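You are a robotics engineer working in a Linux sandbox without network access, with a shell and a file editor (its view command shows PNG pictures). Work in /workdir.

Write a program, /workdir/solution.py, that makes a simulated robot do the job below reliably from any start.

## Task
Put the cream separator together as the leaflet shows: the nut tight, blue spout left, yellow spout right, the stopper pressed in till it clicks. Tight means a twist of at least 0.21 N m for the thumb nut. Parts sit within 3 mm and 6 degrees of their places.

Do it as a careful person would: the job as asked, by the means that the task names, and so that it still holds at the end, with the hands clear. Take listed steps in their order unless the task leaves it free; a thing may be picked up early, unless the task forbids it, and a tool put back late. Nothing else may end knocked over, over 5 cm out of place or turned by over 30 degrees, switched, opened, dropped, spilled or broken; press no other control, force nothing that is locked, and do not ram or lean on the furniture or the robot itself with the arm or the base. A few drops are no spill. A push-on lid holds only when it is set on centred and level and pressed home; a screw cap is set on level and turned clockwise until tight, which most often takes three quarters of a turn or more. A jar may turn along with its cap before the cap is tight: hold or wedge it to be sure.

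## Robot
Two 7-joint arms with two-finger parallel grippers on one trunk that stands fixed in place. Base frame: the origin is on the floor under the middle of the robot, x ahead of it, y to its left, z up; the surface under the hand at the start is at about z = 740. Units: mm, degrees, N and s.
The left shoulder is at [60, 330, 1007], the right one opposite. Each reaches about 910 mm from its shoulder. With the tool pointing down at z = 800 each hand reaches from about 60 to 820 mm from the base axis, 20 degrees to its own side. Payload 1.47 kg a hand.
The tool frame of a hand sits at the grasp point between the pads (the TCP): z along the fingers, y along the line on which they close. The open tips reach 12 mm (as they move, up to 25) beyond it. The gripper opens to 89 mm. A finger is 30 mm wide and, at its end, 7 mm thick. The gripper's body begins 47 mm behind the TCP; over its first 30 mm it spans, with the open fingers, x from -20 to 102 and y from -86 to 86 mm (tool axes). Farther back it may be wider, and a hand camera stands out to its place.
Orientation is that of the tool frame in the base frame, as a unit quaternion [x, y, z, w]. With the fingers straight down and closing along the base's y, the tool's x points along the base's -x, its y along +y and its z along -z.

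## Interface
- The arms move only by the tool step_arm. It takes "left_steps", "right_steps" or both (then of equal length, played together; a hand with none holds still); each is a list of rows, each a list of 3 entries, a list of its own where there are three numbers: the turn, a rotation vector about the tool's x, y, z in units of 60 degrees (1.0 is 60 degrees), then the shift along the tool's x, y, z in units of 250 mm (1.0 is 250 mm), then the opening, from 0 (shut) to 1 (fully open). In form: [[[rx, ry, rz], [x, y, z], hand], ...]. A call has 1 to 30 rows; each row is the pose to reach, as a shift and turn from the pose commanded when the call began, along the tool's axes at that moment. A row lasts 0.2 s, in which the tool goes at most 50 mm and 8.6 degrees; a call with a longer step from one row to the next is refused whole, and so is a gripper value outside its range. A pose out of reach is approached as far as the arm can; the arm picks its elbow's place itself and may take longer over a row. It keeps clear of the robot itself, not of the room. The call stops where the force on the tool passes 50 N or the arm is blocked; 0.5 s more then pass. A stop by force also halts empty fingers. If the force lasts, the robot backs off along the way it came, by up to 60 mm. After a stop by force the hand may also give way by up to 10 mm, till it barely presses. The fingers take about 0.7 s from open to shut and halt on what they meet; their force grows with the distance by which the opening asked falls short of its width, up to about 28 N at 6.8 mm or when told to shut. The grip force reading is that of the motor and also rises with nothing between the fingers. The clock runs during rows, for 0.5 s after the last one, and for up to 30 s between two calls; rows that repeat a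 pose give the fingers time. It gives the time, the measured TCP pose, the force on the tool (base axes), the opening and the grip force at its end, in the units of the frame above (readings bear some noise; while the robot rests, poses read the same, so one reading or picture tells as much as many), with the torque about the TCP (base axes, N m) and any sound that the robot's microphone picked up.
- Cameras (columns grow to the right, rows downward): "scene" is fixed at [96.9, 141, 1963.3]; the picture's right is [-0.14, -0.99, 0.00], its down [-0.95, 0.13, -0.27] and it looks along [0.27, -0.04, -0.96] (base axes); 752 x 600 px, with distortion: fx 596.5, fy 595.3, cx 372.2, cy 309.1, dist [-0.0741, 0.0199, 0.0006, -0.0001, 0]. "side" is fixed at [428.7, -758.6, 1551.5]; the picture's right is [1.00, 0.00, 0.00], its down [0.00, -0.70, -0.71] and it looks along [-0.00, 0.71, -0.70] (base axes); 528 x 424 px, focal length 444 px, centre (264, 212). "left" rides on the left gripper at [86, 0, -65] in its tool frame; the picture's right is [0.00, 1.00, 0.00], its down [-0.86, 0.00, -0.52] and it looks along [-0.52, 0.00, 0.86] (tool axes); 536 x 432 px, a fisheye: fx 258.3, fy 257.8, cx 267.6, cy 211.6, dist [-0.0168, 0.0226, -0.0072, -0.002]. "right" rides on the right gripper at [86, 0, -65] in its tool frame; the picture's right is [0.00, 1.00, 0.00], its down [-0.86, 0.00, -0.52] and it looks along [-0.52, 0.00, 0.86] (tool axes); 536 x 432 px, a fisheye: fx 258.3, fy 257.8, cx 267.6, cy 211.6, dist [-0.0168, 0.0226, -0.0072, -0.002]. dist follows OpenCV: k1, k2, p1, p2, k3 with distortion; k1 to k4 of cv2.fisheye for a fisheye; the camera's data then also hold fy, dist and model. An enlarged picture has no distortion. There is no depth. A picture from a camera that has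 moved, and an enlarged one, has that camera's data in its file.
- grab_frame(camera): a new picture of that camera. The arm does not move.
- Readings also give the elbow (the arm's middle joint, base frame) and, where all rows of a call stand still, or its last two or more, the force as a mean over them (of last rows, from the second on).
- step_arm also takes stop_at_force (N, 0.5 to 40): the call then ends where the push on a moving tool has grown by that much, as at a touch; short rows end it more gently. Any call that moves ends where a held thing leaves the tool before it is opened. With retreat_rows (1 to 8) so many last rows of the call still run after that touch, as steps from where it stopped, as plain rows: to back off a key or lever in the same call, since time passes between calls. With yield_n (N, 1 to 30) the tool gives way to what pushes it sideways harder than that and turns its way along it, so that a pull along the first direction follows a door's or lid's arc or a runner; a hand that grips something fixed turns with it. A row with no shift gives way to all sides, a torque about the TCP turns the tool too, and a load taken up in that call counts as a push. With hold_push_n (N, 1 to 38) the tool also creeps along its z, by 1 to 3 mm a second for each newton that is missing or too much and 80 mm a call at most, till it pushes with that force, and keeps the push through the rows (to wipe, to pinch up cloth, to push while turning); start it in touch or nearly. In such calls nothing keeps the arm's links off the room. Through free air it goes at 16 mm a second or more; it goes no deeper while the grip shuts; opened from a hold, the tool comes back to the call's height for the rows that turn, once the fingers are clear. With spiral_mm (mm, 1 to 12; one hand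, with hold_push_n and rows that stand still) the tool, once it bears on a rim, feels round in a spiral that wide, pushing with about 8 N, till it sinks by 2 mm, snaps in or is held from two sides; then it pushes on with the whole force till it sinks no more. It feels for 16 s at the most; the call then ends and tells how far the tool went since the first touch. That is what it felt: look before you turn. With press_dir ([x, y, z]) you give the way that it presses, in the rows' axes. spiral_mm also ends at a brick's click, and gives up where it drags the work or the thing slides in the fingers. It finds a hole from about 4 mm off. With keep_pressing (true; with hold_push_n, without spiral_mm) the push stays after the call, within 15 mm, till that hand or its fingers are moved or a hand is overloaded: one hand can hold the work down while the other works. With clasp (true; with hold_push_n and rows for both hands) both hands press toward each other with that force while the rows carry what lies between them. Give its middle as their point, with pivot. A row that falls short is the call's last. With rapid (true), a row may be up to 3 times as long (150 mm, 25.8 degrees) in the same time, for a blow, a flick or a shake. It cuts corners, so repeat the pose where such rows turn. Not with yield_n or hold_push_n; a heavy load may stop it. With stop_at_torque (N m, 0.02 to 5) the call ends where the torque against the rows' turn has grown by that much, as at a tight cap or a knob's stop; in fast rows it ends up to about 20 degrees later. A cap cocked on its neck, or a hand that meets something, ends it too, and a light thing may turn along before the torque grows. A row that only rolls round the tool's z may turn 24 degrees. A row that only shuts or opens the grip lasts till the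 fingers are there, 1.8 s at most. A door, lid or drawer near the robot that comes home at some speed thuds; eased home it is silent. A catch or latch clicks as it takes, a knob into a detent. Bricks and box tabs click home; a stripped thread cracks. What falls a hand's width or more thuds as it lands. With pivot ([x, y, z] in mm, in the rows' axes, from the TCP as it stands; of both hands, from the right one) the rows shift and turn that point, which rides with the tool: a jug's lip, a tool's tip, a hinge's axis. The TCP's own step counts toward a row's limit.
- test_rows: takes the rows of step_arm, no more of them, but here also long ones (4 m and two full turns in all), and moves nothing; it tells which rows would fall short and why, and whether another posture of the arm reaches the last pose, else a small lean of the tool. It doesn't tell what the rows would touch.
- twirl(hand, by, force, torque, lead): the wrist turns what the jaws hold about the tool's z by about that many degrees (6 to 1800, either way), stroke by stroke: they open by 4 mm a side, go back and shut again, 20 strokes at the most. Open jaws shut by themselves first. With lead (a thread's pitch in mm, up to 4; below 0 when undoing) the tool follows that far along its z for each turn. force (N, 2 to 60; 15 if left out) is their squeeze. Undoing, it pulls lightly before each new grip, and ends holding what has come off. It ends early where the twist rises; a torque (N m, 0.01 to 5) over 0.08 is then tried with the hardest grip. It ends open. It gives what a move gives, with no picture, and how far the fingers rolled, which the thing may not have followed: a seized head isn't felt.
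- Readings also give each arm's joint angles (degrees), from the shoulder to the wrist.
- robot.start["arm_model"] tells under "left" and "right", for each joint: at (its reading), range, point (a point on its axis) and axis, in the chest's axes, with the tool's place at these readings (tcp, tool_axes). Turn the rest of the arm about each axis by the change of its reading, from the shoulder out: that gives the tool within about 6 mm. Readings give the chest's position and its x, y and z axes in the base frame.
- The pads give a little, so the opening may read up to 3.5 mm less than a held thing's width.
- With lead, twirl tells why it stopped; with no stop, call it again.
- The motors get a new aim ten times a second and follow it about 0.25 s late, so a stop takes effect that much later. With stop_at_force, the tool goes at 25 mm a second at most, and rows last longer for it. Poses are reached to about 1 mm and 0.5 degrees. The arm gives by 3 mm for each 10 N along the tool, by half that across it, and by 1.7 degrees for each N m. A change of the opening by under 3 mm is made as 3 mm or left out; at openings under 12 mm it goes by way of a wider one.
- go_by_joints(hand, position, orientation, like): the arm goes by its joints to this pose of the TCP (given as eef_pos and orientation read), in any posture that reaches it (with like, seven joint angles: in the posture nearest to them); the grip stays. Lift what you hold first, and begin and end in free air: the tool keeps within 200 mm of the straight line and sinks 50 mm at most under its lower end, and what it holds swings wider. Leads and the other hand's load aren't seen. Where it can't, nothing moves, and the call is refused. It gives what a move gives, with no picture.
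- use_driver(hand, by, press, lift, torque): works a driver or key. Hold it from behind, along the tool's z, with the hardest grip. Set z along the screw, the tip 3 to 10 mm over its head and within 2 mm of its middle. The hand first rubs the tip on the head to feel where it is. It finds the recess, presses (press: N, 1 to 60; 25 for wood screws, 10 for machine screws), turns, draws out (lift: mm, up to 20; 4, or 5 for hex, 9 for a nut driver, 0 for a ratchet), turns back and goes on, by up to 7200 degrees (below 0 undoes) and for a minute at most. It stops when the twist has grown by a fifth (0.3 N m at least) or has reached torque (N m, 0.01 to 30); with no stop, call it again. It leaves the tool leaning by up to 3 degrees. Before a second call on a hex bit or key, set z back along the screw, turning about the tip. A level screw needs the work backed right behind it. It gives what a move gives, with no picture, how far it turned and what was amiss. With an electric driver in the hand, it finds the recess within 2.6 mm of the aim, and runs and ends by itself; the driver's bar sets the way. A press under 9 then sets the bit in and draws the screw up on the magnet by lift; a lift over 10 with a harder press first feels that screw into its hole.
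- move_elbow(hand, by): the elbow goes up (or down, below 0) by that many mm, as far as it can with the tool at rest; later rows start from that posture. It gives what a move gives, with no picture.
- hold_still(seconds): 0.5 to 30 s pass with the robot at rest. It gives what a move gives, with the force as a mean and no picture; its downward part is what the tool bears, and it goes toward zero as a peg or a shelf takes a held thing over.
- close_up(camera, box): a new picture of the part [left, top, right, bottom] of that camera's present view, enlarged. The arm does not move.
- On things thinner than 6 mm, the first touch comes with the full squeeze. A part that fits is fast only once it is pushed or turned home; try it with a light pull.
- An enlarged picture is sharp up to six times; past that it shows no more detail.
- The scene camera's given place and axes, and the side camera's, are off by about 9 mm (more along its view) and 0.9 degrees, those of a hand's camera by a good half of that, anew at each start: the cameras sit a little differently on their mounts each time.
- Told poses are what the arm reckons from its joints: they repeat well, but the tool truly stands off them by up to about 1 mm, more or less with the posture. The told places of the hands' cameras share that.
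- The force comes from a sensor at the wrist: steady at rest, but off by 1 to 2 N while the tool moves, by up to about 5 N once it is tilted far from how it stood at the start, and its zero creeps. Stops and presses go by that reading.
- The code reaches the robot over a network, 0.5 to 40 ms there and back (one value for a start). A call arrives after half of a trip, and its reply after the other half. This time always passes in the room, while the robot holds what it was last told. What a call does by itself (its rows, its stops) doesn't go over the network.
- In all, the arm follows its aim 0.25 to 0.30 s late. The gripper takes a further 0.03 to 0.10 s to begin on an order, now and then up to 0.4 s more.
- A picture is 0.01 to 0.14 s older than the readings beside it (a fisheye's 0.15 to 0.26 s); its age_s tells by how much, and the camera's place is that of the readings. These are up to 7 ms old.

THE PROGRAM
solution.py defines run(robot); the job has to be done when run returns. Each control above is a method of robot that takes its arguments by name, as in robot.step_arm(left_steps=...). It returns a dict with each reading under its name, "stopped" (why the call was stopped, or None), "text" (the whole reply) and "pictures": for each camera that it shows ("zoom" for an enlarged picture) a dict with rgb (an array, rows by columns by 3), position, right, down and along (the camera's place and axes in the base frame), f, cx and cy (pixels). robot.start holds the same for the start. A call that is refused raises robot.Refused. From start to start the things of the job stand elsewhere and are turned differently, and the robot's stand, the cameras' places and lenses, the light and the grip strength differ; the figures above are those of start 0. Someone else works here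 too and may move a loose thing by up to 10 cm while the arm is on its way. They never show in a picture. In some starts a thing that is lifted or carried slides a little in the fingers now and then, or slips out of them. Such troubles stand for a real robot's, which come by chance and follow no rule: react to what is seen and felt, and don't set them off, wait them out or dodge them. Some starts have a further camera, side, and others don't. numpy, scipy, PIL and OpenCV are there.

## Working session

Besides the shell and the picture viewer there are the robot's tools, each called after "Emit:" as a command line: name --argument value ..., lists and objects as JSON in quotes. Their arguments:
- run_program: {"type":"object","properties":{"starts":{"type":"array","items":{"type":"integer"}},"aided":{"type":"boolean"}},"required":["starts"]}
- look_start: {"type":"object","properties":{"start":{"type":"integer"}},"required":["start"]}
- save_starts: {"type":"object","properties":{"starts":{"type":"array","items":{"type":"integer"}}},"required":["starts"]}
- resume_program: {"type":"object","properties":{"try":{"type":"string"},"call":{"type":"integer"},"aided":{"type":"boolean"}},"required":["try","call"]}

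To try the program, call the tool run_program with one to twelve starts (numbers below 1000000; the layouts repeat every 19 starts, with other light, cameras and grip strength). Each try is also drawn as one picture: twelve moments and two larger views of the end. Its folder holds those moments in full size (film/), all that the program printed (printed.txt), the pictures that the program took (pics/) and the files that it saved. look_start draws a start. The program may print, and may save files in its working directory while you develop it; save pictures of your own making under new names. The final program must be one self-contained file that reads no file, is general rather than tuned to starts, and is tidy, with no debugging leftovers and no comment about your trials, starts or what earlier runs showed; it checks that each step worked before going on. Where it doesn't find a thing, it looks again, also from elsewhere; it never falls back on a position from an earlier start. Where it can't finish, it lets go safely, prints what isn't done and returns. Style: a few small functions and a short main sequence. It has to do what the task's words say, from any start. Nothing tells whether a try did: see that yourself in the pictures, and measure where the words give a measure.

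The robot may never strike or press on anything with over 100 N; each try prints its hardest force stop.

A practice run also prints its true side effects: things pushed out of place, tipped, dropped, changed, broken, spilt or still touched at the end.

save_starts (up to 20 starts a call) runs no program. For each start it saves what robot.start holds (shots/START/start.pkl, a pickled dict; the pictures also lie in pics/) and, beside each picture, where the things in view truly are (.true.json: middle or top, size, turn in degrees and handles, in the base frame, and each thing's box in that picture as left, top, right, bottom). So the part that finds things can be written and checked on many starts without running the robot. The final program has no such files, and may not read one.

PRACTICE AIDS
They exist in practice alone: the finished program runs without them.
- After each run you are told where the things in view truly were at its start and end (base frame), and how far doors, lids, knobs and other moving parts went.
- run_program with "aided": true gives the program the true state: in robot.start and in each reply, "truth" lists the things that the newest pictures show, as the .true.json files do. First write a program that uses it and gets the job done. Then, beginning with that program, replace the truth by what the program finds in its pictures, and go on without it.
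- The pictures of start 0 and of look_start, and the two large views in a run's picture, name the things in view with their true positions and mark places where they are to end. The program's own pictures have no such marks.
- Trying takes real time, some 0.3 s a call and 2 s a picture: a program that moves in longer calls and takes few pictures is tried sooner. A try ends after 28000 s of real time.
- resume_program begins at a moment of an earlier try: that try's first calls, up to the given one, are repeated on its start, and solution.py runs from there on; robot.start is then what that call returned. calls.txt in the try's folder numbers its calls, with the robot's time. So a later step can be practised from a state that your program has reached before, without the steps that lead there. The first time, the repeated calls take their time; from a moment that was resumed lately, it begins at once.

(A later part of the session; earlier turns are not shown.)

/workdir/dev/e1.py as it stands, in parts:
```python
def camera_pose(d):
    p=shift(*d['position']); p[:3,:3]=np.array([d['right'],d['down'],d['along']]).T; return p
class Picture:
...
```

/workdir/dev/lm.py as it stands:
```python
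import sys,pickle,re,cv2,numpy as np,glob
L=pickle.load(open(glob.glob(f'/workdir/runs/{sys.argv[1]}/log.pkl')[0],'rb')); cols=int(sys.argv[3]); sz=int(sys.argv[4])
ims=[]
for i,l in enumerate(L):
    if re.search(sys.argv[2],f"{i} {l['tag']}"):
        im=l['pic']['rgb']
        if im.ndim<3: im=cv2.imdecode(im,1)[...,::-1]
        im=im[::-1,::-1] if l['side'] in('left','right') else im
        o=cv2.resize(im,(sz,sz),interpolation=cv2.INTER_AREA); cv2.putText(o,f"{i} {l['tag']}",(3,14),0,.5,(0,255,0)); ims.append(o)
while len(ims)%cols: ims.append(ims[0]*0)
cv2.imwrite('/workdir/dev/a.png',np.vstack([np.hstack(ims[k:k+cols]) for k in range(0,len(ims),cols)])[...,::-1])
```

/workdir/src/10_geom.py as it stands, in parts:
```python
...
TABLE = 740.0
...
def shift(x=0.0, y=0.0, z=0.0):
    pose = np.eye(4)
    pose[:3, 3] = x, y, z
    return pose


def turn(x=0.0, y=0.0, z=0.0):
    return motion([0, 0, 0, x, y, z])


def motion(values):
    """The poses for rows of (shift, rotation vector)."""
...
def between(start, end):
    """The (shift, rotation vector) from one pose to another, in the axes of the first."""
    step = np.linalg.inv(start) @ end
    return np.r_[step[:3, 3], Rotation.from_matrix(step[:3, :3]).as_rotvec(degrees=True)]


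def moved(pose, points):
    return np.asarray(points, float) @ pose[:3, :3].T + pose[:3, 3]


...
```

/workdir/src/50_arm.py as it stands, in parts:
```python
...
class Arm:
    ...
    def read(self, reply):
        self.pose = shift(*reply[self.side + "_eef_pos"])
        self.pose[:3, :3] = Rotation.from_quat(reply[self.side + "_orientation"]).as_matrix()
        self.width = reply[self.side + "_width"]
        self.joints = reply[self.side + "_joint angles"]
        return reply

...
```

View /workdir/dev/a.png

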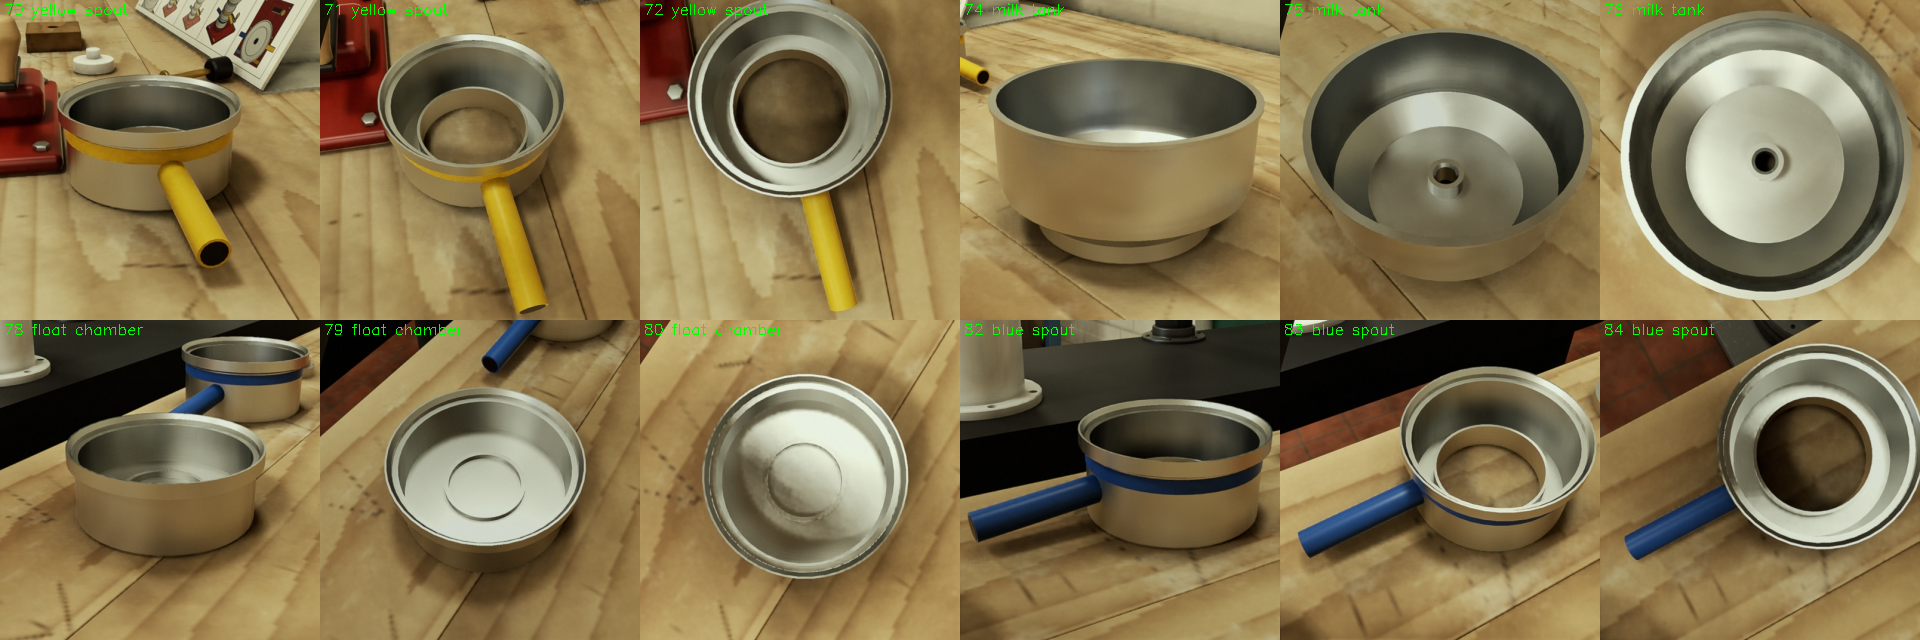

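```bash
cd /workdir && cat > src/20_shapes.py <<'E'
# ------------------------------------------------------------------ shapes

def circle(radius, height, count):
    """Points on a level circle, and its direction at each."""
    angle = np.arange(count) * 2 * np.pi / count
    x, y = np.cos(angle), np.sin(angle)
    return np.c_[radius * x, radius * y, np.full(count, height), -y, x, np.zeros(count)]


def line(start, end, spacing):
    """Points on a straight line, and its direction at each."""
    way = np.subtract(end, start)
    length = np.linalg.norm(way)
    along = np.arange(spacing / 2, length, spacing)[:, None] / length
    return np.c_[start + along * way, np.ones_like(along) * way / length]


def box(low, high, spacing=5.0):
    """Points on the faces of a box."""
    ticks = [np.linspace(a, b, 1 + int(np.ceil((b - a) / spacing))) for a, b in zip(low, high)]
    points = np.array(list(product(*ticks)))
    return points[((points == low) | (points == high)).any(axis=1)]


class Shape:
    """A turned solid, given by the (radius, height) corners of its section.

    `outlines` are further edges, as level rectangles (x0, x1, y0, y1, z), and
    `extras` are points on further solid pieces.
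    """

    def __init__(self, section, outlines=(), extras=()):
        self.section = np.array(section, float)
        self.radius, self.height = self.section.max(axis=0)
        self.spacing = 0.8 + self.radius / 20
        self.sides = list(zip(self.section, np.roll(self.section, -1, axis=0)))
        self.lines = [line((*a, z), (*b, z), self.spacing) for x0, x1, y0, y1, z in outlines
                      for a in ((x0, y0), (x1, y1)) for b in ((x0, y1), (x1, y0))]
        self.solid = np.zeros((int(5 * self.height) + 10, int(5 * self.radius) + 10), np.uint8)
        cv2.fillPoly(self.solid, [np.round(5 * self.section).astype(np.int32)], 1)
        rings = [circle(r, h, 2 + int(2 * r))[:, :3] for a, b in self.sides
                 for r, h in np.linspace(a, b, 2 + int(np.linalg.norm(b - a) / 4))[1:]]
        self.skin = np.vstack([*rings, *extras])

    def edges(self, eye):
        """The points, with directions, on the edges that are seen from `eye`."""
        found = [circle(r, h, int(2 * np.pi * (r + 6) / self.spacing))
                 for r, h in self.section if r > 0]
        for (r0, h0), (r1, h1) in self.sides:
            across = (r0 * (h1 - h0) + (r1 - r0) * (eye[2] - h0))
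            if abs(h1 - h0) > 3 and abs(across) < abs(h1 - h0) * np.hypot(*eye[:2]) and r0 + r1:
                graze = np.arccos(across / ((h1 - h0) * np.hypot(*eye[:2])))
                for angle in np.arctan2(eye[1], eye[0]) + np.array([graze, -graze]):
                    out = np.array([np.cos(angle), np.sin(angle)])
                    found.append(line((*r0 * out, h0), (*r1 * out, h1), self.spacing))
        found = np.vstack(found + self.lines)
        rays = eye - found[:, :3]
        rays /= np.linalg.norm(rays, axis=1, keepdims=True)
        probes = found[:, None, :3] + rays[:, None] * np.arange(1.0, 2.5 * self.radius)[:, None]
        cells = 5 * np.dstack([np.hypot(probes[..., 0], probes[..., 1]), probes[..., 2]])
        core = cv2.erode(self.solid, np.ones((3, 3)))
        hidden = cv2.remap(core, cells.astype(np.float32), None, cv2.INTER_NEAREST).any(axis=1)
        return found[~hidden]


def lipped(height, floor):
    """The section of a pan whose lip takes the next pan."""
    lip = [(50, -7), (54.3, -7), (54.3, 0), (52.8, 0), (51.2, -3), (51.2, -6), (47.8, -6)]
    return [(50, 0), *[(r, height + h) for r, h in lip], *floor]


def spout(height):
    gutter = [(47.8, 2), (35.5, 2), (35.5, 17.5), (33.7, 17.5), (33.7, 0)]
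    return Shape(lipped(height, gutter), extras=[box((55, -8, 10), (119, 8, 34))])


FOOT = Shape([(6.6, 0), (29, 0), (29, 10), (24.3, 10), (24.3, 17.5), (10.5, 26.4), (10.5, 30),
              (6.6, 30)])
RING = Shape([(25, 0), (29, 0), (29, 8), (25, 8)])
CONE = Shape([(6.6, 9), (23.5, 1), (10.5, 10.4), (10.5, 17.5), (6.6, 17.5)])
HOOD = Shape([(0, 0), (29, 0), (29, 33), (13, 51), (13, 56), (6.6, 56), (6.6, 48), (0, 20)])
NUT = Shape([(5.2, 0), (15, 0), (15, 14), (13.8, 15), (5.2, 15)])
BLUE, YELLOW = spout(51), spout(48)
CHAMBER = Shape(lipped(42, [(47.8, 9), (22.6, 9), (22.6, 11), (21.2, 11), (21.2, 9), (0, 9),
                            (0, 0)]))
FLOAT = Shape([(0, 0), (20, 0), (20, 12), (7, 12), (7, 22), (0, 22)])
TANK = Shape([(6, 0), (50, 0), (50, 11), (69.5, 25), (70.5, 74.5), (67.5, 74.5), (67.8, 25.5),
              (47.8, 12), (11, 12), (11, 24), (7.9, 24), (6, 22)])
STOPPER = Shape([(0, 0), (4, 0), (6, 3), (6, 10), (11, 10), (11, 14), (4, 14), (4, 63), (11, 63),
                 (11, 83), (0, 83)])
BLOCK = Shape([(6.6, 11), (6.6, 22), (0, 0)], [(-30, 30, -30, 30, 22)],
              [box((-30, -30, 0), (30, 30, 22), 3)])
BASE = Shape([(0, 12), (55.8, 44), (56, 55.5), (53, 56), (51.3, 53), (51.3, 50), (12, 50),
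              (11.8, 54), (6, 54), (6, 122), (5, 124), (5, 140), (3.8, 141.2), (0, 141.2)],
             [(-66, 138, -84, 84, 12), (-60, -46.5, 46.5, 80.5, 12),
              (-60, -46.5, -80.5, -46.5, 12)],
             [box((-66, -84, 0), (138, 84, 12), 4), box((0, -30, 12), (132, 30, 42)),
              box((98, -68, 40), (122, 15, 60)), box((98, -68, 60), (122, -44, 96))])


E
cat > src/30_vision.py <<'E'
# ------------------------------------------------------------------ vision

def camera_pose(data):
    pose = shift(*data["position"])
    pose[:3, :3] = np.transpose([data["right"], data["down"], data["along"]])
    return pose


def blur(image, sigma):
    return cv2.GaussianBlur(image, (0, 0), sigma)


def edge_field(rgb):
    """For each pixel, how much of an edge it is, times the cosine and sine of twice its angle."""
    image = blur(np.sqrt(rgb.astype(np.float32) + 20), 0.8)
    slope = cv2.Scharr(image, -1, 0, 1) - 1j * cv2.Scharr(image, -1, 1, 0)
    doubled = (slope ** 2).sum(axis=2) / 1024
    strength = np.sqrt(np.abs(doubled)) + 1e-6
    doubled /= strength * (blur(strength, 3) + 0.06)
    field = np.dstack([doubled.real, doubled.imag]).astype(np.float32)
    return field - blur(field, 7)


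def sample(image, pixels):
    return cv2.remap(image, pixels.astype(np.float32), None, cv2.INTER_LINEAR)


class Picture:
    """An enlarged picture from a hand camera."""

    def __init__(self, data, arm):
        self.rgb, self.arm = data["rgb"], arm
        self.lens = np.array([[data["f"], 0, data["cx"] - 0.5], [0, data["f"], data["cy"] - 0.5],
                              [0, 0, 1]])
        self.camera = arm.pose @ arm.mount
        self.window = np.linalg.inv(self.camera) @ camera_pose(data)
        field = edge_field(self.rgb)
        self.fields = blur(field, 2.5), blur(field, 1.2), field

    @property
    def pose(self):
        return self.camera @ self.arm.mount_error @ self.window

    def pixels(self, points, poses=np.eye(4)):
        """Where the points of a thing show, for one or many poses of it."""
        matrix = (self.lens @ (np.linalg.inv(self.pose) @ poses)[..., :3, :]).astype(np.float32)
        rays = matrix.reshape(-1, 4) @ np.c_[points, np.ones(len(points))].astype(np.float32).T
        depth = np.maximum(rays[2::3], 1e-3)
        return cv2.merge([rays[0::3] / depth, rays[1::3] / depth])

    def points(self, pixels, height=TABLE):
        """Where pixels lie on a level plane."""
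        pose = self.pose
        rays = np.c_[pixels, np.ones(len(pixels))] @ (pose[:3, :3] @ np.linalg.inv(self.lens)).T
        return pose[:3, 3] + rays * (height - pose[2, 3]) / rays[:, 2:]

    def shows(self, points):
        pixels = self.pixels(points)[0]
        return ((pixels > 2) & (pixels < np.array(self.rgb.shape[1::-1]) - 3)).all(axis=1)

    def plan(self, corner, size, step, height=TABLE):
        """A level plane as seen from straight above; columns run along x and rows along y."""
        plane = np.array([[step, 0, corner[0]], [0, step, corner[1]], [0, 0, height], [0, 0, 1]])
        matrix = self.lens @ np.linalg.inv(self.pose)[:3] @ plane
        return cv2.warpPerspective(self.rgb, matrix, (size, size), borderMode=cv2.BORDER_REPLICATE,
                                   flags=cv2.INTER_LINEAR | cv2.WARP_INVERSE_MAP)

    def extent(self, size):
        """The corner, size and step of a plan that covers this picture."""
        middle = self.points([self.lens[:2, 2]])[0]
        half = 1.2 * np.linalg.norm(middle - self.pose[:3, 3]) * self.lens[0, 2] / self.lens[0, 0]
        return middle[:2] - half, size, 2 * half / size

    def agreement(self, edges, poses, level):
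        """How well each edge point, at each pose, lies along an edge of this picture."""
        pixels = self.pixels(edges[:, :3], poses)
        x, y = cv2.split(self.pixels(edges[:, :3] + edges[:, 3:], poses) - pixels)
        cosine, sine = cv2.split(sample(self.fields[level], pixels))
        return (cosine * (x * x - y * y) + 2 * sine * x * y) / (x * x + y * y + 1e-6)


def grain(picture):
    """Marks on the table top: their places, pixels and descriptions."""
    corner, size, step = picture.extent(700)
    plan = cv2.cvtColor(picture.plan(corner, size, step), cv2.COLOR_RGB2GRAY)
    sift = cv2.SIFT_create(2500, contrastThreshold=0.008, enable_precise_upscale=True)
    marks, descriptions = sift.detectAndCompute(plan, None)
    places = np.array([(*corner + step * np.array(mark.pt), TABLE) for mark in marks])
    inside = picture.shows(places)
    return places[inside], picture.pixels(places[inside])[0], descriptions[inside]


def calibrate(arm, pictures):
    """Finds how the camera sits on its mount, so that all views of the table top agree."""
    pairs = []
    for (one, a), (other, b) in combinations([(p, grain(p)) for p in pictures], 2):
        same = [(m.queryIdx, m.trainIdx) for m, rival in cv2.BFMatcher().knnMatch(a[2], b[2], k=2)
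                if m.distance < 0.75 * rival.distance
                and np.linalg.norm(a[0][m.queryIdx] - b[0][m.trainIdx]) < 35]
        if len(same) > 12:
            first, second = np.transpose(same)
            pairs.append((one, a[1][first], other, b[1][second]))

    def misfit(error):
        arm.mount_error = motion(error)
        return np.concatenate([(p.points(a) - q.points(b))[:, :2].ravel() for p, a, q, b in pairs]
                              + [error / (20, 20, 20, 2, 2, 2)])

    error = np.zeros(6)
    for tolerance in (5.0, 1.5, 0.5):
        error = least_squares(misfit, error, loss="cauchy", f_scale=tolerance).x
    return np.abs(misfit(error))


def search(score, pose, spread, pivot=None, tries=1500):
    """The pose with the best score within `spread` (shifts and turns, in the pivot's frame)."""
    pivot = shift(*pose[:3, 3]) if pivot is None else pivot
    random = np.random.default_rng(0)
    guesses = random.uniform(-1, 1, (tries, 6)) * random.uniform(0.3, 1, (tries, 1)) ** 0.3
    guesses[0] = 0
    stride = 1.5 * tries ** (-1 / np.count_nonzero(spread))
    for level, keep in zip((0, 0, 1, 1, 1, 2, 2, 2, 2, 2), (40, 30, 20, 20, 15, 12, 10, 8, 8, 1)):
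        poses = pivot @ motion(guesses * spread) @ np.linalg.inv(pivot) @ pose
        scores = score(poses, level)
        best = guesses[np.argsort(-scores)[:keep]]
        a, b, c = best[random.integers(keep, size=(3, tries // 5))]
        bred = a + random.uniform(0, 0.8, (len(a), 1)) * (b - c) * (random.random((len(a), 1)) < 0.5)
        bred += random.normal(0, stride, a.shape) * random.random((len(a), 1))
        guesses, stride = np.clip(np.vstack([best, bred]), -1, 1), 0.7 * stride
    return poses[scores.argmax()], scores.max()


def fit(shape, pictures, pose, spread, pivot=None, tries=1500):
    """The pose at which a shape's edges lie best on those of the pictures, and how well."""
    views = []
    for picture in pictures:
        edges = shape.edges(moved(np.linalg.inv(pose), picture.pose[:3, 3]))
        inside = picture.shows(moved(pose, edges[:, :3]))
        if inside.mean() > 0.6:
            views.append((picture, edges[inside]))
    if not views:
        return pose, 0.0

    def score(poses, level):
        return np.mean([p.agreement(edges, poses, level).mean(axis=1) for p, edges in views], axis=0)

    return search(score, pose, spread, pivot, tries)


E
cat > dev/off.py <<'E'
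import sys,glob,pickle,time,types
src=''.join(open(f).read() for f in sorted(glob.glob('/workdir/src/[0-9]*.py')))
open('/workdir/dev/core.py','w').write(src)
from core import *
np.set_printoptions(precision=2,suppress=True,linewidth=190)
class FArm:
    def __init__(s,side):
        s.side=side; s.mount=shift(86,0,-65); s.mount[:3,:3]=np.array([[0,1,0],[-.8554,0,-.518],[-.518,0,.8554]]).T; s.mount_error=np.eye(4)
def load(run,idx=None):
    L=pickle.load(open(glob.glob(f'/workdir/runs/{run}/log.pkl')[0],'rb')); A={s:FArm(s) for s in('left','right')}; P=[]
    for i,l in enumerate(L):
        if l['side'] not in A or (idx is not None and i not in idx): P.append(None); continue
        a=A[l['side']]; d=dict(l['pic'])
        if 'rd' in l:
            d['rgb']=np.ascontiguousarray(cv2.imdecode(d['rgb'],1)[...,::-1]); Arm.read(a,l['rd'])
        else: a.pose=shift(*l['p']); a.pose[:3,:3]=l['R']; a.width=l['w']
        p=Picture(d,a); p.truth=l['truth']; p.tag=l['tag']; p.hand=a.pose; p.w=a.width; P.append(p)
    for l in L:
        for k,v in l.get('cal',{}).items(): setattr(A[l['side']],k,v)
    return A,P
def draw(p,items,k=1):
    im=cv2.resize(p.rgb,None,fx=k,fy=k,interpolation=cv2.INTER_CUBIC)
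    for sh,T in items:
        e=sh.edges(moved(np.linalg.inv(T),p.pose[:3,3])) if isinstance(sh,Shape) else sh
        for u,v in (p.pixels(e[:,:3],T)[0]+.5)*k:
            if 0<=u<im.shape[1]-1 and 0<=v<im.shape[0]-1: im[int(v-.5):int(v+1.5),int(u-.5):int(u+1.5)]=(0,255,0)
    return im
def mont(ims,cols,sz=None):
    ims=[cv2.resize(i,(sz,sz),interpolation=cv2.INTER_AREA) if sz else i for i in ims]
    while len(ims)%cols: ims.append(ims[0]*0)
    cv2.imwrite('/workdir/dev/a.png',np.vstack([np.hstack(ims[k:k+cols]) for k in range(0,len(ims),cols)])[...,::-1])
SH={'bowl foot':FOOT,'rubber ring':RING,'steel cone':CONE,'brass cone':CONE,'bowl hood':HOOD,'thumb nut':NUT,'blue spout':BLUE,'yellow spout':YELLOW,'float chamber':CHAMBER,'milk float':FLOAT,'milk tank':TANK,'tank stopper':STOPPER,'tap block':BLOCK}
def tpose(t):
    return shift(*t['centre'][:2],t['foot_top_z'][0])@turn(z=t['yaw'])@shift(-32.2 if 'spout' in t['name'] else 0)
def refine(sh,obs,w=1.5):
    "per corner: best (r,h) and strength"
    out=[]
    for r,h in sh.section:
        if r==0: continue
        D=np.array(list(product(np.arange(-w,w+.01,.1),repeat=2))); S=np.zeros(len(D)); n=0
        for p,T in obs:
            e=sh.edges(moved(np.linalg.inv(T),p.pose[:3,3])); e=e[(abs(np.hypot(e[:,0],e[:,1])-r)<1e-3)&(abs(e[:,2]-h)<1e-3)]
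            if len(e)<4: continue
            M=np.tile(np.eye(4),(len(D),1,1)); M[:,0,0]=M[:,1,1]=1+D[:,0]/r; M[:,2,3]=D[:,1]
            S+=p.agreement(e,T@M,2).sum(1); n+=len(e)
        if n: k=S.argmax(); out.append(f'({r:g},{h:g}){S[len(D)//2]/n:.1f}>({r+D[k,0]:.1f},{h+D[k,1]:.1f}){S[k]/n:.1f}')
    return ' '.join(out)
E
cat > dev/t1.py <<'E'
from off import *
A,P=load('005*')
for s in A:
    t=time.time(); r=calibrate(A[s],[p for p in P if p and p.arm is A[s] and p.tag in('base','wide')][:10]); print(s,between(np.eye(4),A[s].mount_error),len(r),np.median(r),time.time()-t)
pickle.dump({s:A[s].mount_error for s in A},open('cal2.pkl','wb'))
ims=[]
for sh,vs,x,y in [(HOOD,[12,13],343,350),(CONE,[15,16],353,120),(CONE,[18,19],510,125),(FLOAT,[21,22],657,48),(NUT,[24,25],541,18),(RING,[33,34],363,-44),(FOOT,[36,37],323,-156),(BLOCK,[30,31],620,160),
        (YELLOW,[70,71,72],672.8,-193),(TANK,[74,75,76],622,-565),(CHAMBER,[78,79,80],385,-502),(BLUE,[82,83,84],333.5,-290),(BASE,[0,1,2,3,4,5,6,7,8,9,10,11],480,-100)]:
    obs=[]; t=time.time()
    for v in vs:
        T,s=fit(sh,[P[v]],shift(x,y,TABLE),[10,10,0,0,0,0])
        if s==0: T=obs[-1][1]
        obs.append((P[v],T)); print(T[:2,3]-(x,y),round(float(s),2),end='')
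    print(round(time.time()-t,2)); print('  ',refine(sh,obs)); ims.append(draw(obs[len(vs)==3][0],[(sh,obs[len(vs)==3][1])]))
mont(ims[:2]+ims[3:],4,480)
E
cd dev && python t1.py
```

```text
left [-1.96  3.09 -5.16  0.09  0.09  0.09] 5014 0.3672049379904472 1.663893222808838
right [ 2.63  0.94  0.69 -0.02 -0.03  0.02] 8280 0.3268067371285497 2.3037612438201904
[ 0.06 -0.33] 1.23[-0.07  0.15] 1.250.14
   (29,0)0.7>(29.0,0.0)0.7 (29,33)1.4>(29.0,32.9)1.4 (13,51)1.5>(12.9,50.9)1.5 (13,56)1.4>(13.1,56.1)1.4 (6.6,56)1.6>(6.6,56.1)1.6 (6.6,48)-0.1>(6.7,49.5)0.8
[-0.21  0.43] 1.27[-0.38  0.38] 1.310.04
   (6.6,9)0.1>(6.8,10.0)1.3 (23.5,1)1.3>(23.5,1.0)1.3 (10.5,10.4)1.6>(10.5,10.3)1.6 (10.5,17.5)1.3>(10.5,17.5)1.3 (6.6,17.5)1.5>(6.6,17.6)1.5
[-0.48 -0.47] 1.28[-0.58 -0.15] 1.260.04
   (6.6,9)0.1>(6.8,10.0)1.1 (23.5,1)1.1>(23.4,1.0)1.1 (10.5,10.4)1.6>(10.5,10.3)1.6 (10.5,17.5)1.5>(10.5,17.5)1.5 (6.6,17.5)1.6>(6.5,17.5)1.6
[-1.11 -0.31] 0.66[-0.86 -0.33] 0.760.03
   (20,0)0.1>(19.5,1.5)0.5 (20,12)1.1>(19.9,12.0)1.2 (7,12)0.1>(7.0,13.5)0.8 (7,22)0.7>(6.8,22.0)0.8
[-0.4  -0.57] 0.92[-0.11 -0.52] 0.670.04
   (5.2,0)-0.4>(5.1,1.4)1.3 (15,0)0.1>(14.2,-1.1)0.2 (15,14)0.8>(13.9,15.0)0.9 (13.8,15)0.8>(13.9,15.0)0.9 (5.2,15)1.6>(5.3,15.0)1.6
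[-0.48 -0.8 ] 1.19[-0.44 -0.21] 0.990.05
   (25,0)0.5>(25.2,0.0)0.6 (29,0)1.0>(29.0,0.2)1.1 (29,8)1.3>(29.0,7.9)1.3 (25,8)1.2>(24.9,7.9)1.4
[0.31 0.27] 1.13[0.25 0.35] 1.230.07
   (29,0)0.5>(28.9,0.1)0.6 (29,10)1.5>(29.0,10.0)1.5 (24.3,10)1.1>(24.3,10.1)1.1 (24.3,17.5)1.1>(24.3,17.5)1.1 (10.5,26.4)1.2>(10.5,26.1)1.6 (10.5,30)1.3>(10.5,29.9)1.3 (6.6,30)1.6>(6.5,30.0)1.7
[-0.75  0.11] 0.98[-0.64 -0.43] 0.860.06
   (6.6,11)0.1>(6.8,9.6)0.1 (6.6,22)0.7>(6.1,22.2)1.5
[-0.86 -1.97] 0.7[-0.18 -1.01] 0.7[-0.08 -0.59] 0.770.21
   (50,0)0.2>(49.8,1.5)1.0 (50,41)-0.5>(51.0,41.4)1.1 (54.3,41)0.6>(54.0,40.4)0.9 (54.3,48)0.6>(52.8,48.1)0.9 (52.8,48)0.9>(52.7,48.2)0.9 (51.2,45)0.6>(50.8,44.9)1.1 (51.2,42)0.5>(51.1,40.9)0.8 (47.8,42)1.3>(47.6,41.9)1.5 (47.8,2)1.1>(47.7,2.8)1.2 (35.5,2)0.4>(35.6,2.8)0.4 (35.5,17.5)0.6>(34.0,17.2)0.9 (33.7,17.5)1.3>(33.6,17.8)1.4 (33.7,0)1.0>(33.7,-0.1)1.0
[1.66 1.72] 0.46[-0.06 -0.49] 0.49[ 0.13 -1.43] 0.380.13
   (6,0)-0.1>(7.5,1.5)0.3 (50,0)0.1>(50.0,-1.0)1.5 (50,11)-0.2>(51.2,9.6)1.8 (69.5,25)0.7>(68.0,23.9)0.9 (70.5,74.5)-0.2>(69.0,73.8)0.6 (67.5,74.5)0.6>(68.1,73.8)0.8 (67.8,25.5)0.8>(66.6,27.0)1.1 (47.8,12)0.8>(48.3,11.9)1.2 (11,12)0.4>(10.5,10.7)0.7 (11,24)0.7>(11.1,23.7)0.7 (7.9,24)0.8>(8.0,23.8)0.8 (6,22)0.7>(6.4,21.0)0.9
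[ 0.69 -2.54] 0.73[ 0.22 -0.68] 0.6[ 0.03 -0.34] 0.610.21
   (50,0)0.2>(49.7,1.5)0.7 (50,35)-0.5>(51.5,34.4)1.0 (54.3,35)0.8>(54.0,34.5)1.0 (54.3,42)0.7>(52.8,42.2)1.0 (52.8,42)1.0>(52.8,42.2)1.0 (51.2,39)0.5>(50.8,39.1)0.8 (51.2,36)0.7>(51.2,35.8)0.8 (47.8,36)1.1>(47.7,35.9)1.2 (47.8,9)0.5>(47.9,10.5)0.7 (22.6,9)0.3>(21.2,10.5)0.7 (22.6,11)0.3>(21.3,11.9)0.6 (21.2,11)0.5>(21.3,12.1)0.6 (21.2,9)0.5>(22.3,10.5)0.5
[ 1.65 -2.1 ] 0.74[ 0.25 -0.36] 0.82[ 0.4  -0.24] 0.720.21
   (50,0)0.2>(50.0,1.5)0.9 (50,44)-0.6>(51.1,44.6)1.0 (54.3,44)0.6>(53.9,42.5)0.9 (54.3,51)0.8>(54.0,51.0)1.0 (52.8,51)0.9>(54.0,50.9)1.0 (51.2,48)0.7>(50.9,47.9)1.0 (51.2,45)0.7>(51.0,44.9)0.8 (47.8,45)1.3>(47.6,44.9)1.5 (47.8,2)1.0>(47.6,3.1)1.1 (35.5,2)0.6>(35.4,0.7)0.7 (35.5,17.5)0.2>(34.0,17.0)1.1 (33.7,17.5)1.4>(33.6,17.8)1.5 (33.7,0)1.0>(33.7,-0.1)1.0
[-0.39  0.15] 0.59[-0.45  0.07] 0.63[0.07 0.03] 0.62[ 0.12 -0.04] 0.64[ 0.16 -0.27] 0.65[ 0.2  -0.33] 0.69[0.04 0.43] 0.52[-0.13  0.39] 0.69[ 0.01 -0.24] 0.61[-0.04 -0.25] 0.65[-0.23 -0.19] 0.59[-0.23 -0.19] 0.00.67
   (55.8,44)0.4>(55.7,43.6)0.4 (56,55.5)0.8>(56.0,55.8)0.8 (53,56)0.5>(52.8,56.1)0.6 (51.3,53)0.5>(50.8,54.0)0.6 (51.3,50)0.2>(50.8,50.0)0.4 (12,50)0.3>(11.3,51.5)1.0 (11.8,54)1.0>(11.9,53.1)1.3 (6,54)0.8>(5.9,54.0)0.9 (6,122)0.4>(6.2,121.7)0.5 (5,124)0.4>(4.9,124.5)0.7 (5,140)0.5>(3.9,141.1)0.9 (3.8,141.2)0.9>(3.9,141.1)1.0
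```

View /workdir/dev/a.png

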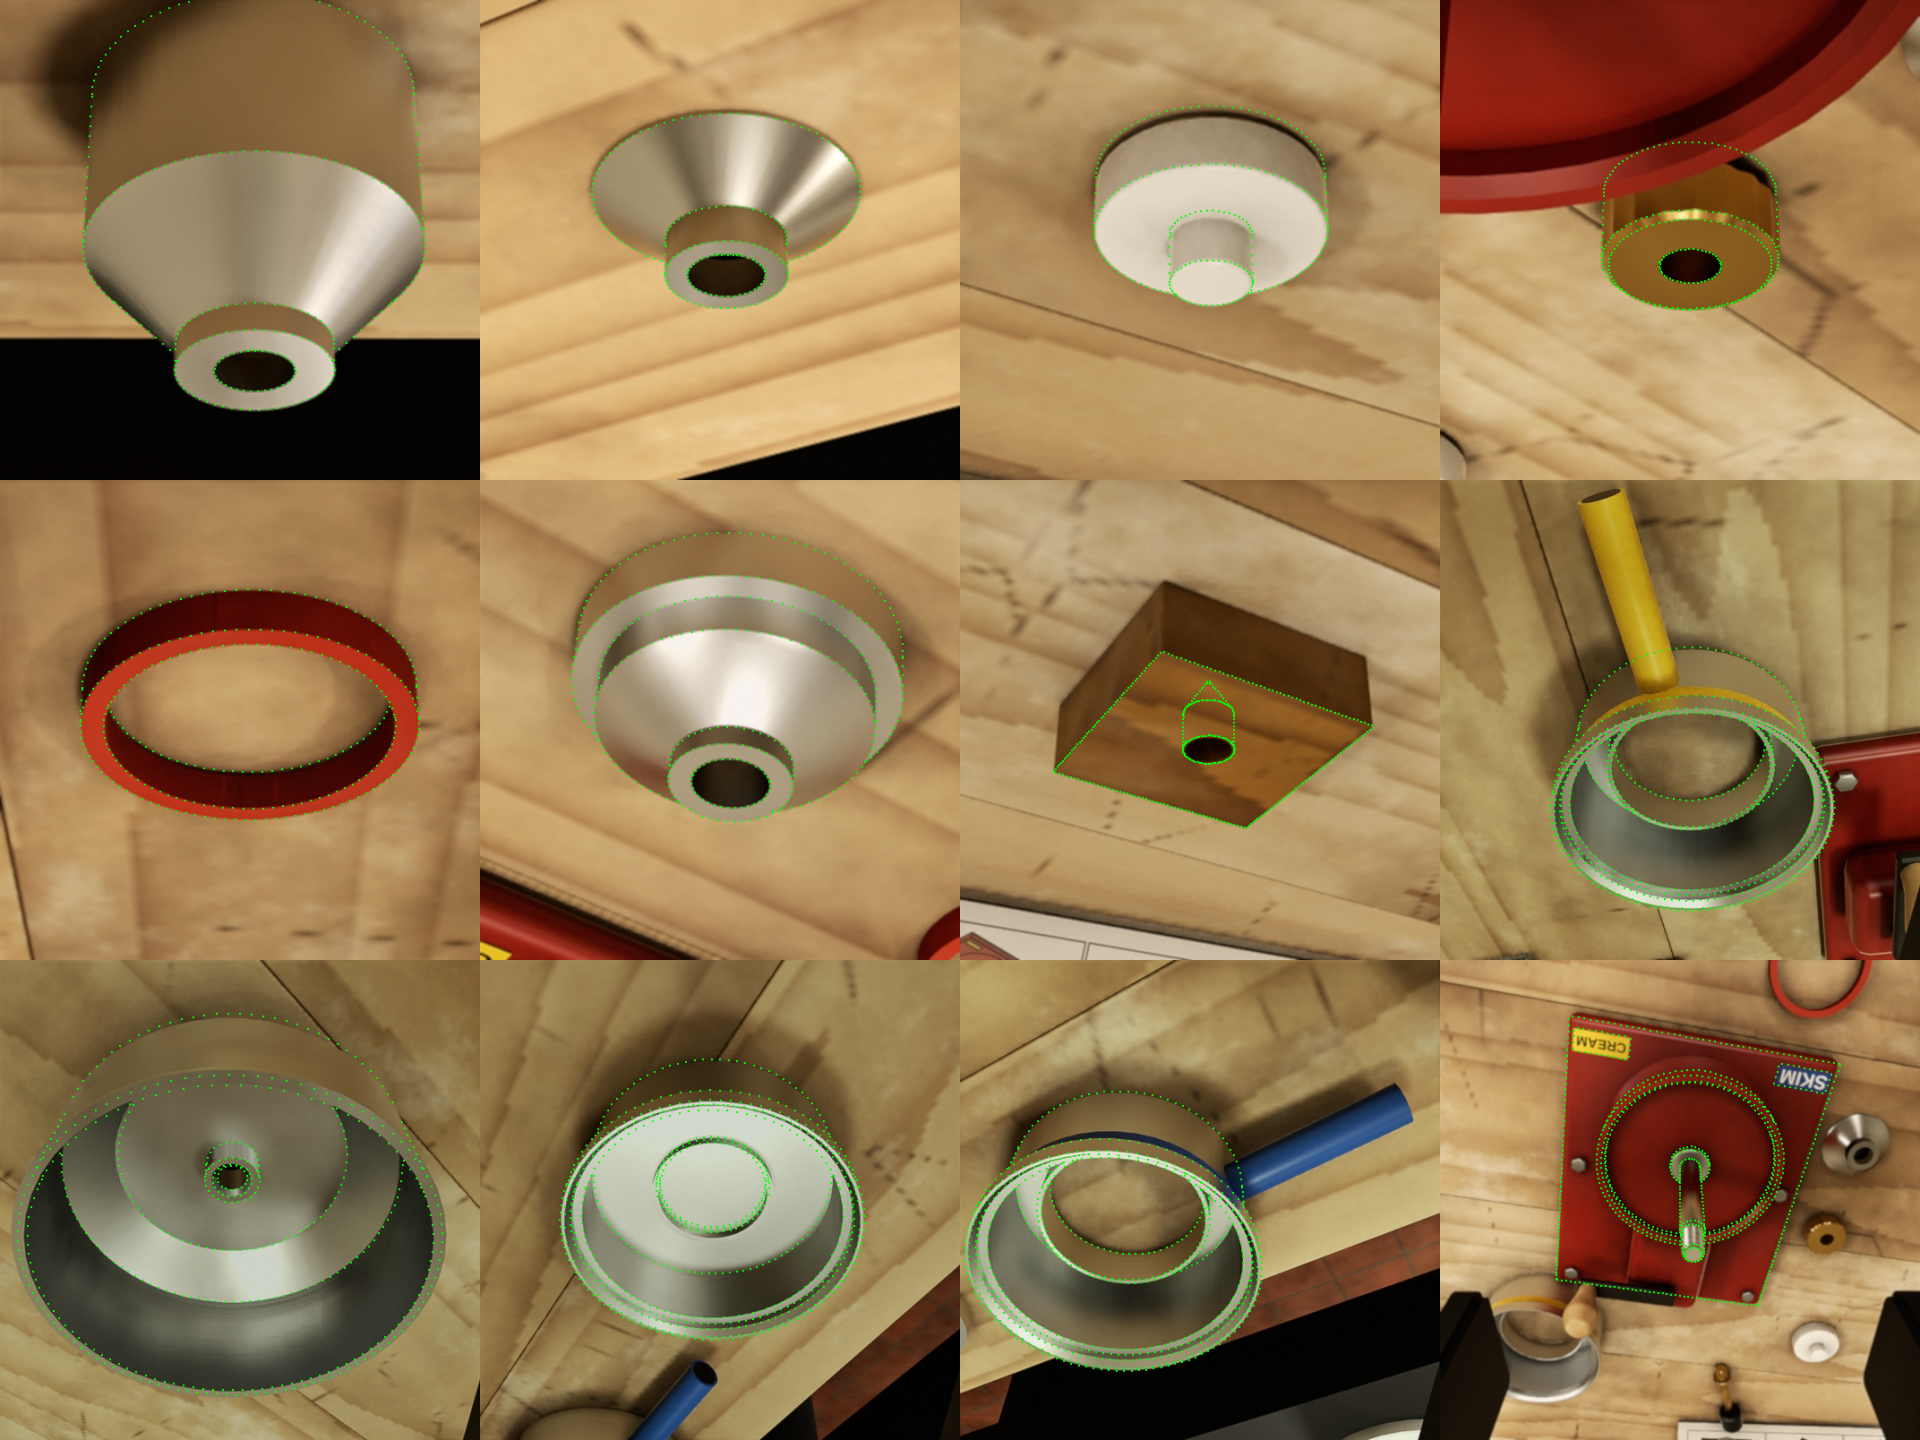

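```bash
cd /workdir && python - <<'E'
s=open('src/20_shapes.py').read()
a=s.index('def lipped'); 
s=s[:a]+'''def lipped(height, floor):
    """The section of a pan whose lip takes the next pan."""
    lip = [(49.7, -7), (54.1, -7), (54.1, 0), (52.7, 0), (51, -3), (51, -6), (47.7, -6)]
    return [(49.7, 1.5), *[(r, height + h) for r, h in lip], *floor]


def spout(height):
    gutter = [(47.7, 3), (35.5, 3), (35.5, 18), (33.6, 18), (33.6, 0)]
    return Shape(lipped(height, gutter), extras=[box((55, -8, 10), (119, 8, 34))])


FOOT = Shape([(6.6, 0), (29, 0), (29, 10), (24.3, 10), (24.3, 17.5), (10.5, 26.1), (10.5, 30),
              (6.6, 30)])
RING = Shape([(25, 0), (29, 0), (29, 8), (25, 8)])
CONE = Shape([(0, 0), (23.5, 1), (10.5, 10.3), (10.5, 17.5), (6.6, 17.5), (6.7, 10)])
HOOD = Shape([(0, 0), (29, 0), (29, 33), (13, 51), (13, 56), (6.6, 56), (6.7, 49.5), (0, 20)])
NUT = Shape([(5.2, 1.4), (14.8, 1), (14.8, 14), (13.9, 15), (5.3, 15)])
BLUE, YELLOW = spout(51), spout(48)
CHAMBER = Shape(lipped(42, [(47.7, 11), (23.5, 11), (23.5, 14), (21.3, 14), (21.3, 11), (0, 11),
                            (0, 0)]))
FLOAT = Shape([(0, 0), (20, 2), (20, 12), (7, 13), (6.9, 22), (0, 22)])
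TANK = Shape([(6, 0), (49.7, 1.5), (49.7, 11), (69, 25), (70, 75), (67.5, 75), (67, 27),
              (48, 12), (11, 12), (11, 24), (8, 24), (6.4, 21)])
STOPPER = Shape([(0, 0), (4, 0), (6, 3), (6, 10), (11, 10), (11, 14), (4, 14), (4, 63), (11, 63),
                 (11, 83), (0, 83)])
BLOCK = Shape([(0, 22), (6.2, 22)], [(-30, 30, -30, 30, 22)], [box((-30, -30, 0), (30, 30, 22), 3)])
BASE = Shape([(0, 12), (55.8, 44), (56, 56), (52.8, 56), (51, 54), (51, 50), (12, 50), (12, 53),
              (6, 54), (6, 122), (5, 124.5), (5, 140), (3.9, 141.1), (0, 141.1)],
             [(-66, 138, -84, 84, 12), (-60, -46.5, 46.5, 80.5, 12),
              (-60, -46.5, -80.5, -46.5, 12)],
             [box((-66, -84, 0), (138, 84, 12), 4), box((0, -30, 12), (132, 30, 42)),
              box((98, -68, 40), (122, 15, 60)), box((98, -68, 60), (122, -44, 96))])


'''
s=s.replace("np.arange(1.0, 2.5 * self.radius)[:, None]","np.arange(1, 2 * self.radius + self.height, 0.7)[:, None]")
open('src/20_shapes.py','w').write(s)
E
cat >> dev/off.py <<'E'
def peaks(sh,obs,R,H,n=14):
    from scipy.ndimage import maximum_filter
    Rg,Hg=np.meshgrid(np.arange(*R,.2),np.arange(*H,.2)); M=np.tile(np.eye(4),(Rg.size,1,1)); M[:,0,0]=M[:,1,1]=Rg.ravel()/30; M[:,2,3]=Hg.ravel()
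    e=circle(30,0,90); S=0
    for p,T in obs: S=S+np.concatenate([np.maximum(p.agreement(e,T@M[k:k+20000],2)-.6,0).mean(1) for k in range(0,len(M),20000)])/len(obs)
    S=S.reshape(Rg.shape); pk=sorted(map(tuple,np.argwhere(S==maximum_filter(S,9))),key=lambda k:-S[k])[:n]
    return ' '.join(f'({Rg[k]:.1f},{Hg[k]:.1f}):{S[k]:.2f}' for k in pk)
E
cat > dev/t1.py <<'E'
from off import *
A,P=load('005*',range(74,81)); C=pickle.load(open('cal2.pkl','rb'))
for s in A: A[s].mount_error=C[s]
rim=Shape([(67.5,74.5),(70.5,74.5)])
for sh,m,vs,x,y,R,H in [(TANK,rim,[74,75,76],622,-565,(4,73),(-1,78)),(CHAMBER,CHAMBER,[78,79,80],385,-502,(15,49),(4,22))]:
    obs=[]
    for v in vs:
        T,s=fit(m,[P[v]],shift(x,y,TABLE),[4,4,0,0,0,0]); obs.append((P[v],T)); print(T[:2,3]-(x,y),round(float(s),2),end='')
    print(); print(peaks(sh,obs,R,H,20)); print(refine(sh,obs,2.5))
E
cd dev && python t1.py; python lm.py '008*' . 6 320
```

```text
[-0.19 -0.89] 0.64[-0.52 -3.12] 0.22[-0.84  1.15] 0.19
(67.8,74.8):0.42 (69.0,26.6):0.34 (70.6,74.0):0.33 (69.2,75.6):0.28 (50.8,11.4):0.27 (67.2,28.8):0.24 (6.0,24.2):0.24 (62.8,33.0):0.23 (72.0,73.2):0.22 (65.8,77.4):0.20 (65.8,73.8):0.20 (46.8,15.6):0.20 (45.2,17.6):0.20 (48.8,13.6):0.20 (49.6,1.0):0.20 (65.0,23.8):0.19 (48.0,-0.4):0.19 (46.8,8.6):0.18 (4.6,26.4):0.17 (69.6,23.8):0.17
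(6,0)0.2>(3.8,2.5)0.5 (49.7,1.5)1.0>(49.8,1.1)1.8 (49.7,11)1.2>(49.0,10.2)1.8 (69,25)-0.2>(68.1,26.0)0.8 (70,75)0.3>(70.4,73.9)0.6 (67.5,75)0.4>(67.7,74.8)0.5 (67,27)0.1>(68.9,26.5)0.6 (48,12)0.0>(50.5,11.5)0.4 (11,12)0.0>(9.1,11.5)0.4 (11,24)-0.1>(8.5,21.5)0.4 (8,24)0.1>(5.9,23.9)0.6 (6.4,21)0.2>(5.8,23.5)0.5
[ 0.74 -1.92] 0.78[ 0.2  -0.63] 0.75[ 0.08 -0.3 ] 0.66
(21.4,16.2):0.40 (47.6,12.2):0.29 (21.2,12.2):0.22 (22.6,9.6):0.19 (24.0,16.2):0.17 (24.2,12.4):0.17 (23.6,15.0):0.16 (21.4,7.6):0.15 (48.2,4.4):0.10 (26.6,20.8):0.08 (25.0,14.2):0.08 (19.8,8.6):0.07 (16.8,21.8):0.06 (26.0,10.0):0.06 (16.8,18.2):0.06 (41.2,16.0):0.05 (15.2,15.0):0.05 (42.8,10.4):0.05 (18.2,6.0):0.05 (44.4,13.6):0.04
(49.7,1.5)1.0>(49.8,1.8)1.0 (49.7,35)-0.4>(47.7,36.0)1.2 (54.1,35)0.6>(53.9,34.2)1.1 (54.1,42)1.0>(54.0,42.0)1.1 (52.7,42)1.0>(54.0,42.0)1.1 (51,39)0.7>(50.9,38.9)0.8 (51,36)0.7>(51.1,38.5)0.8 (47.7,36)1.2>(47.7,35.8)1.2 (47.7,11)0.7>(47.7,12.0)0.9 (23.5,11)0.5>(24.2,12.5)0.9 (23.5,14)-0.0>(21.5,16.0)0.9 (21.3,14)0.0>(21.5,16.0)0.9 (21.3,11)0.4>(21.1,12.3)0.7
```

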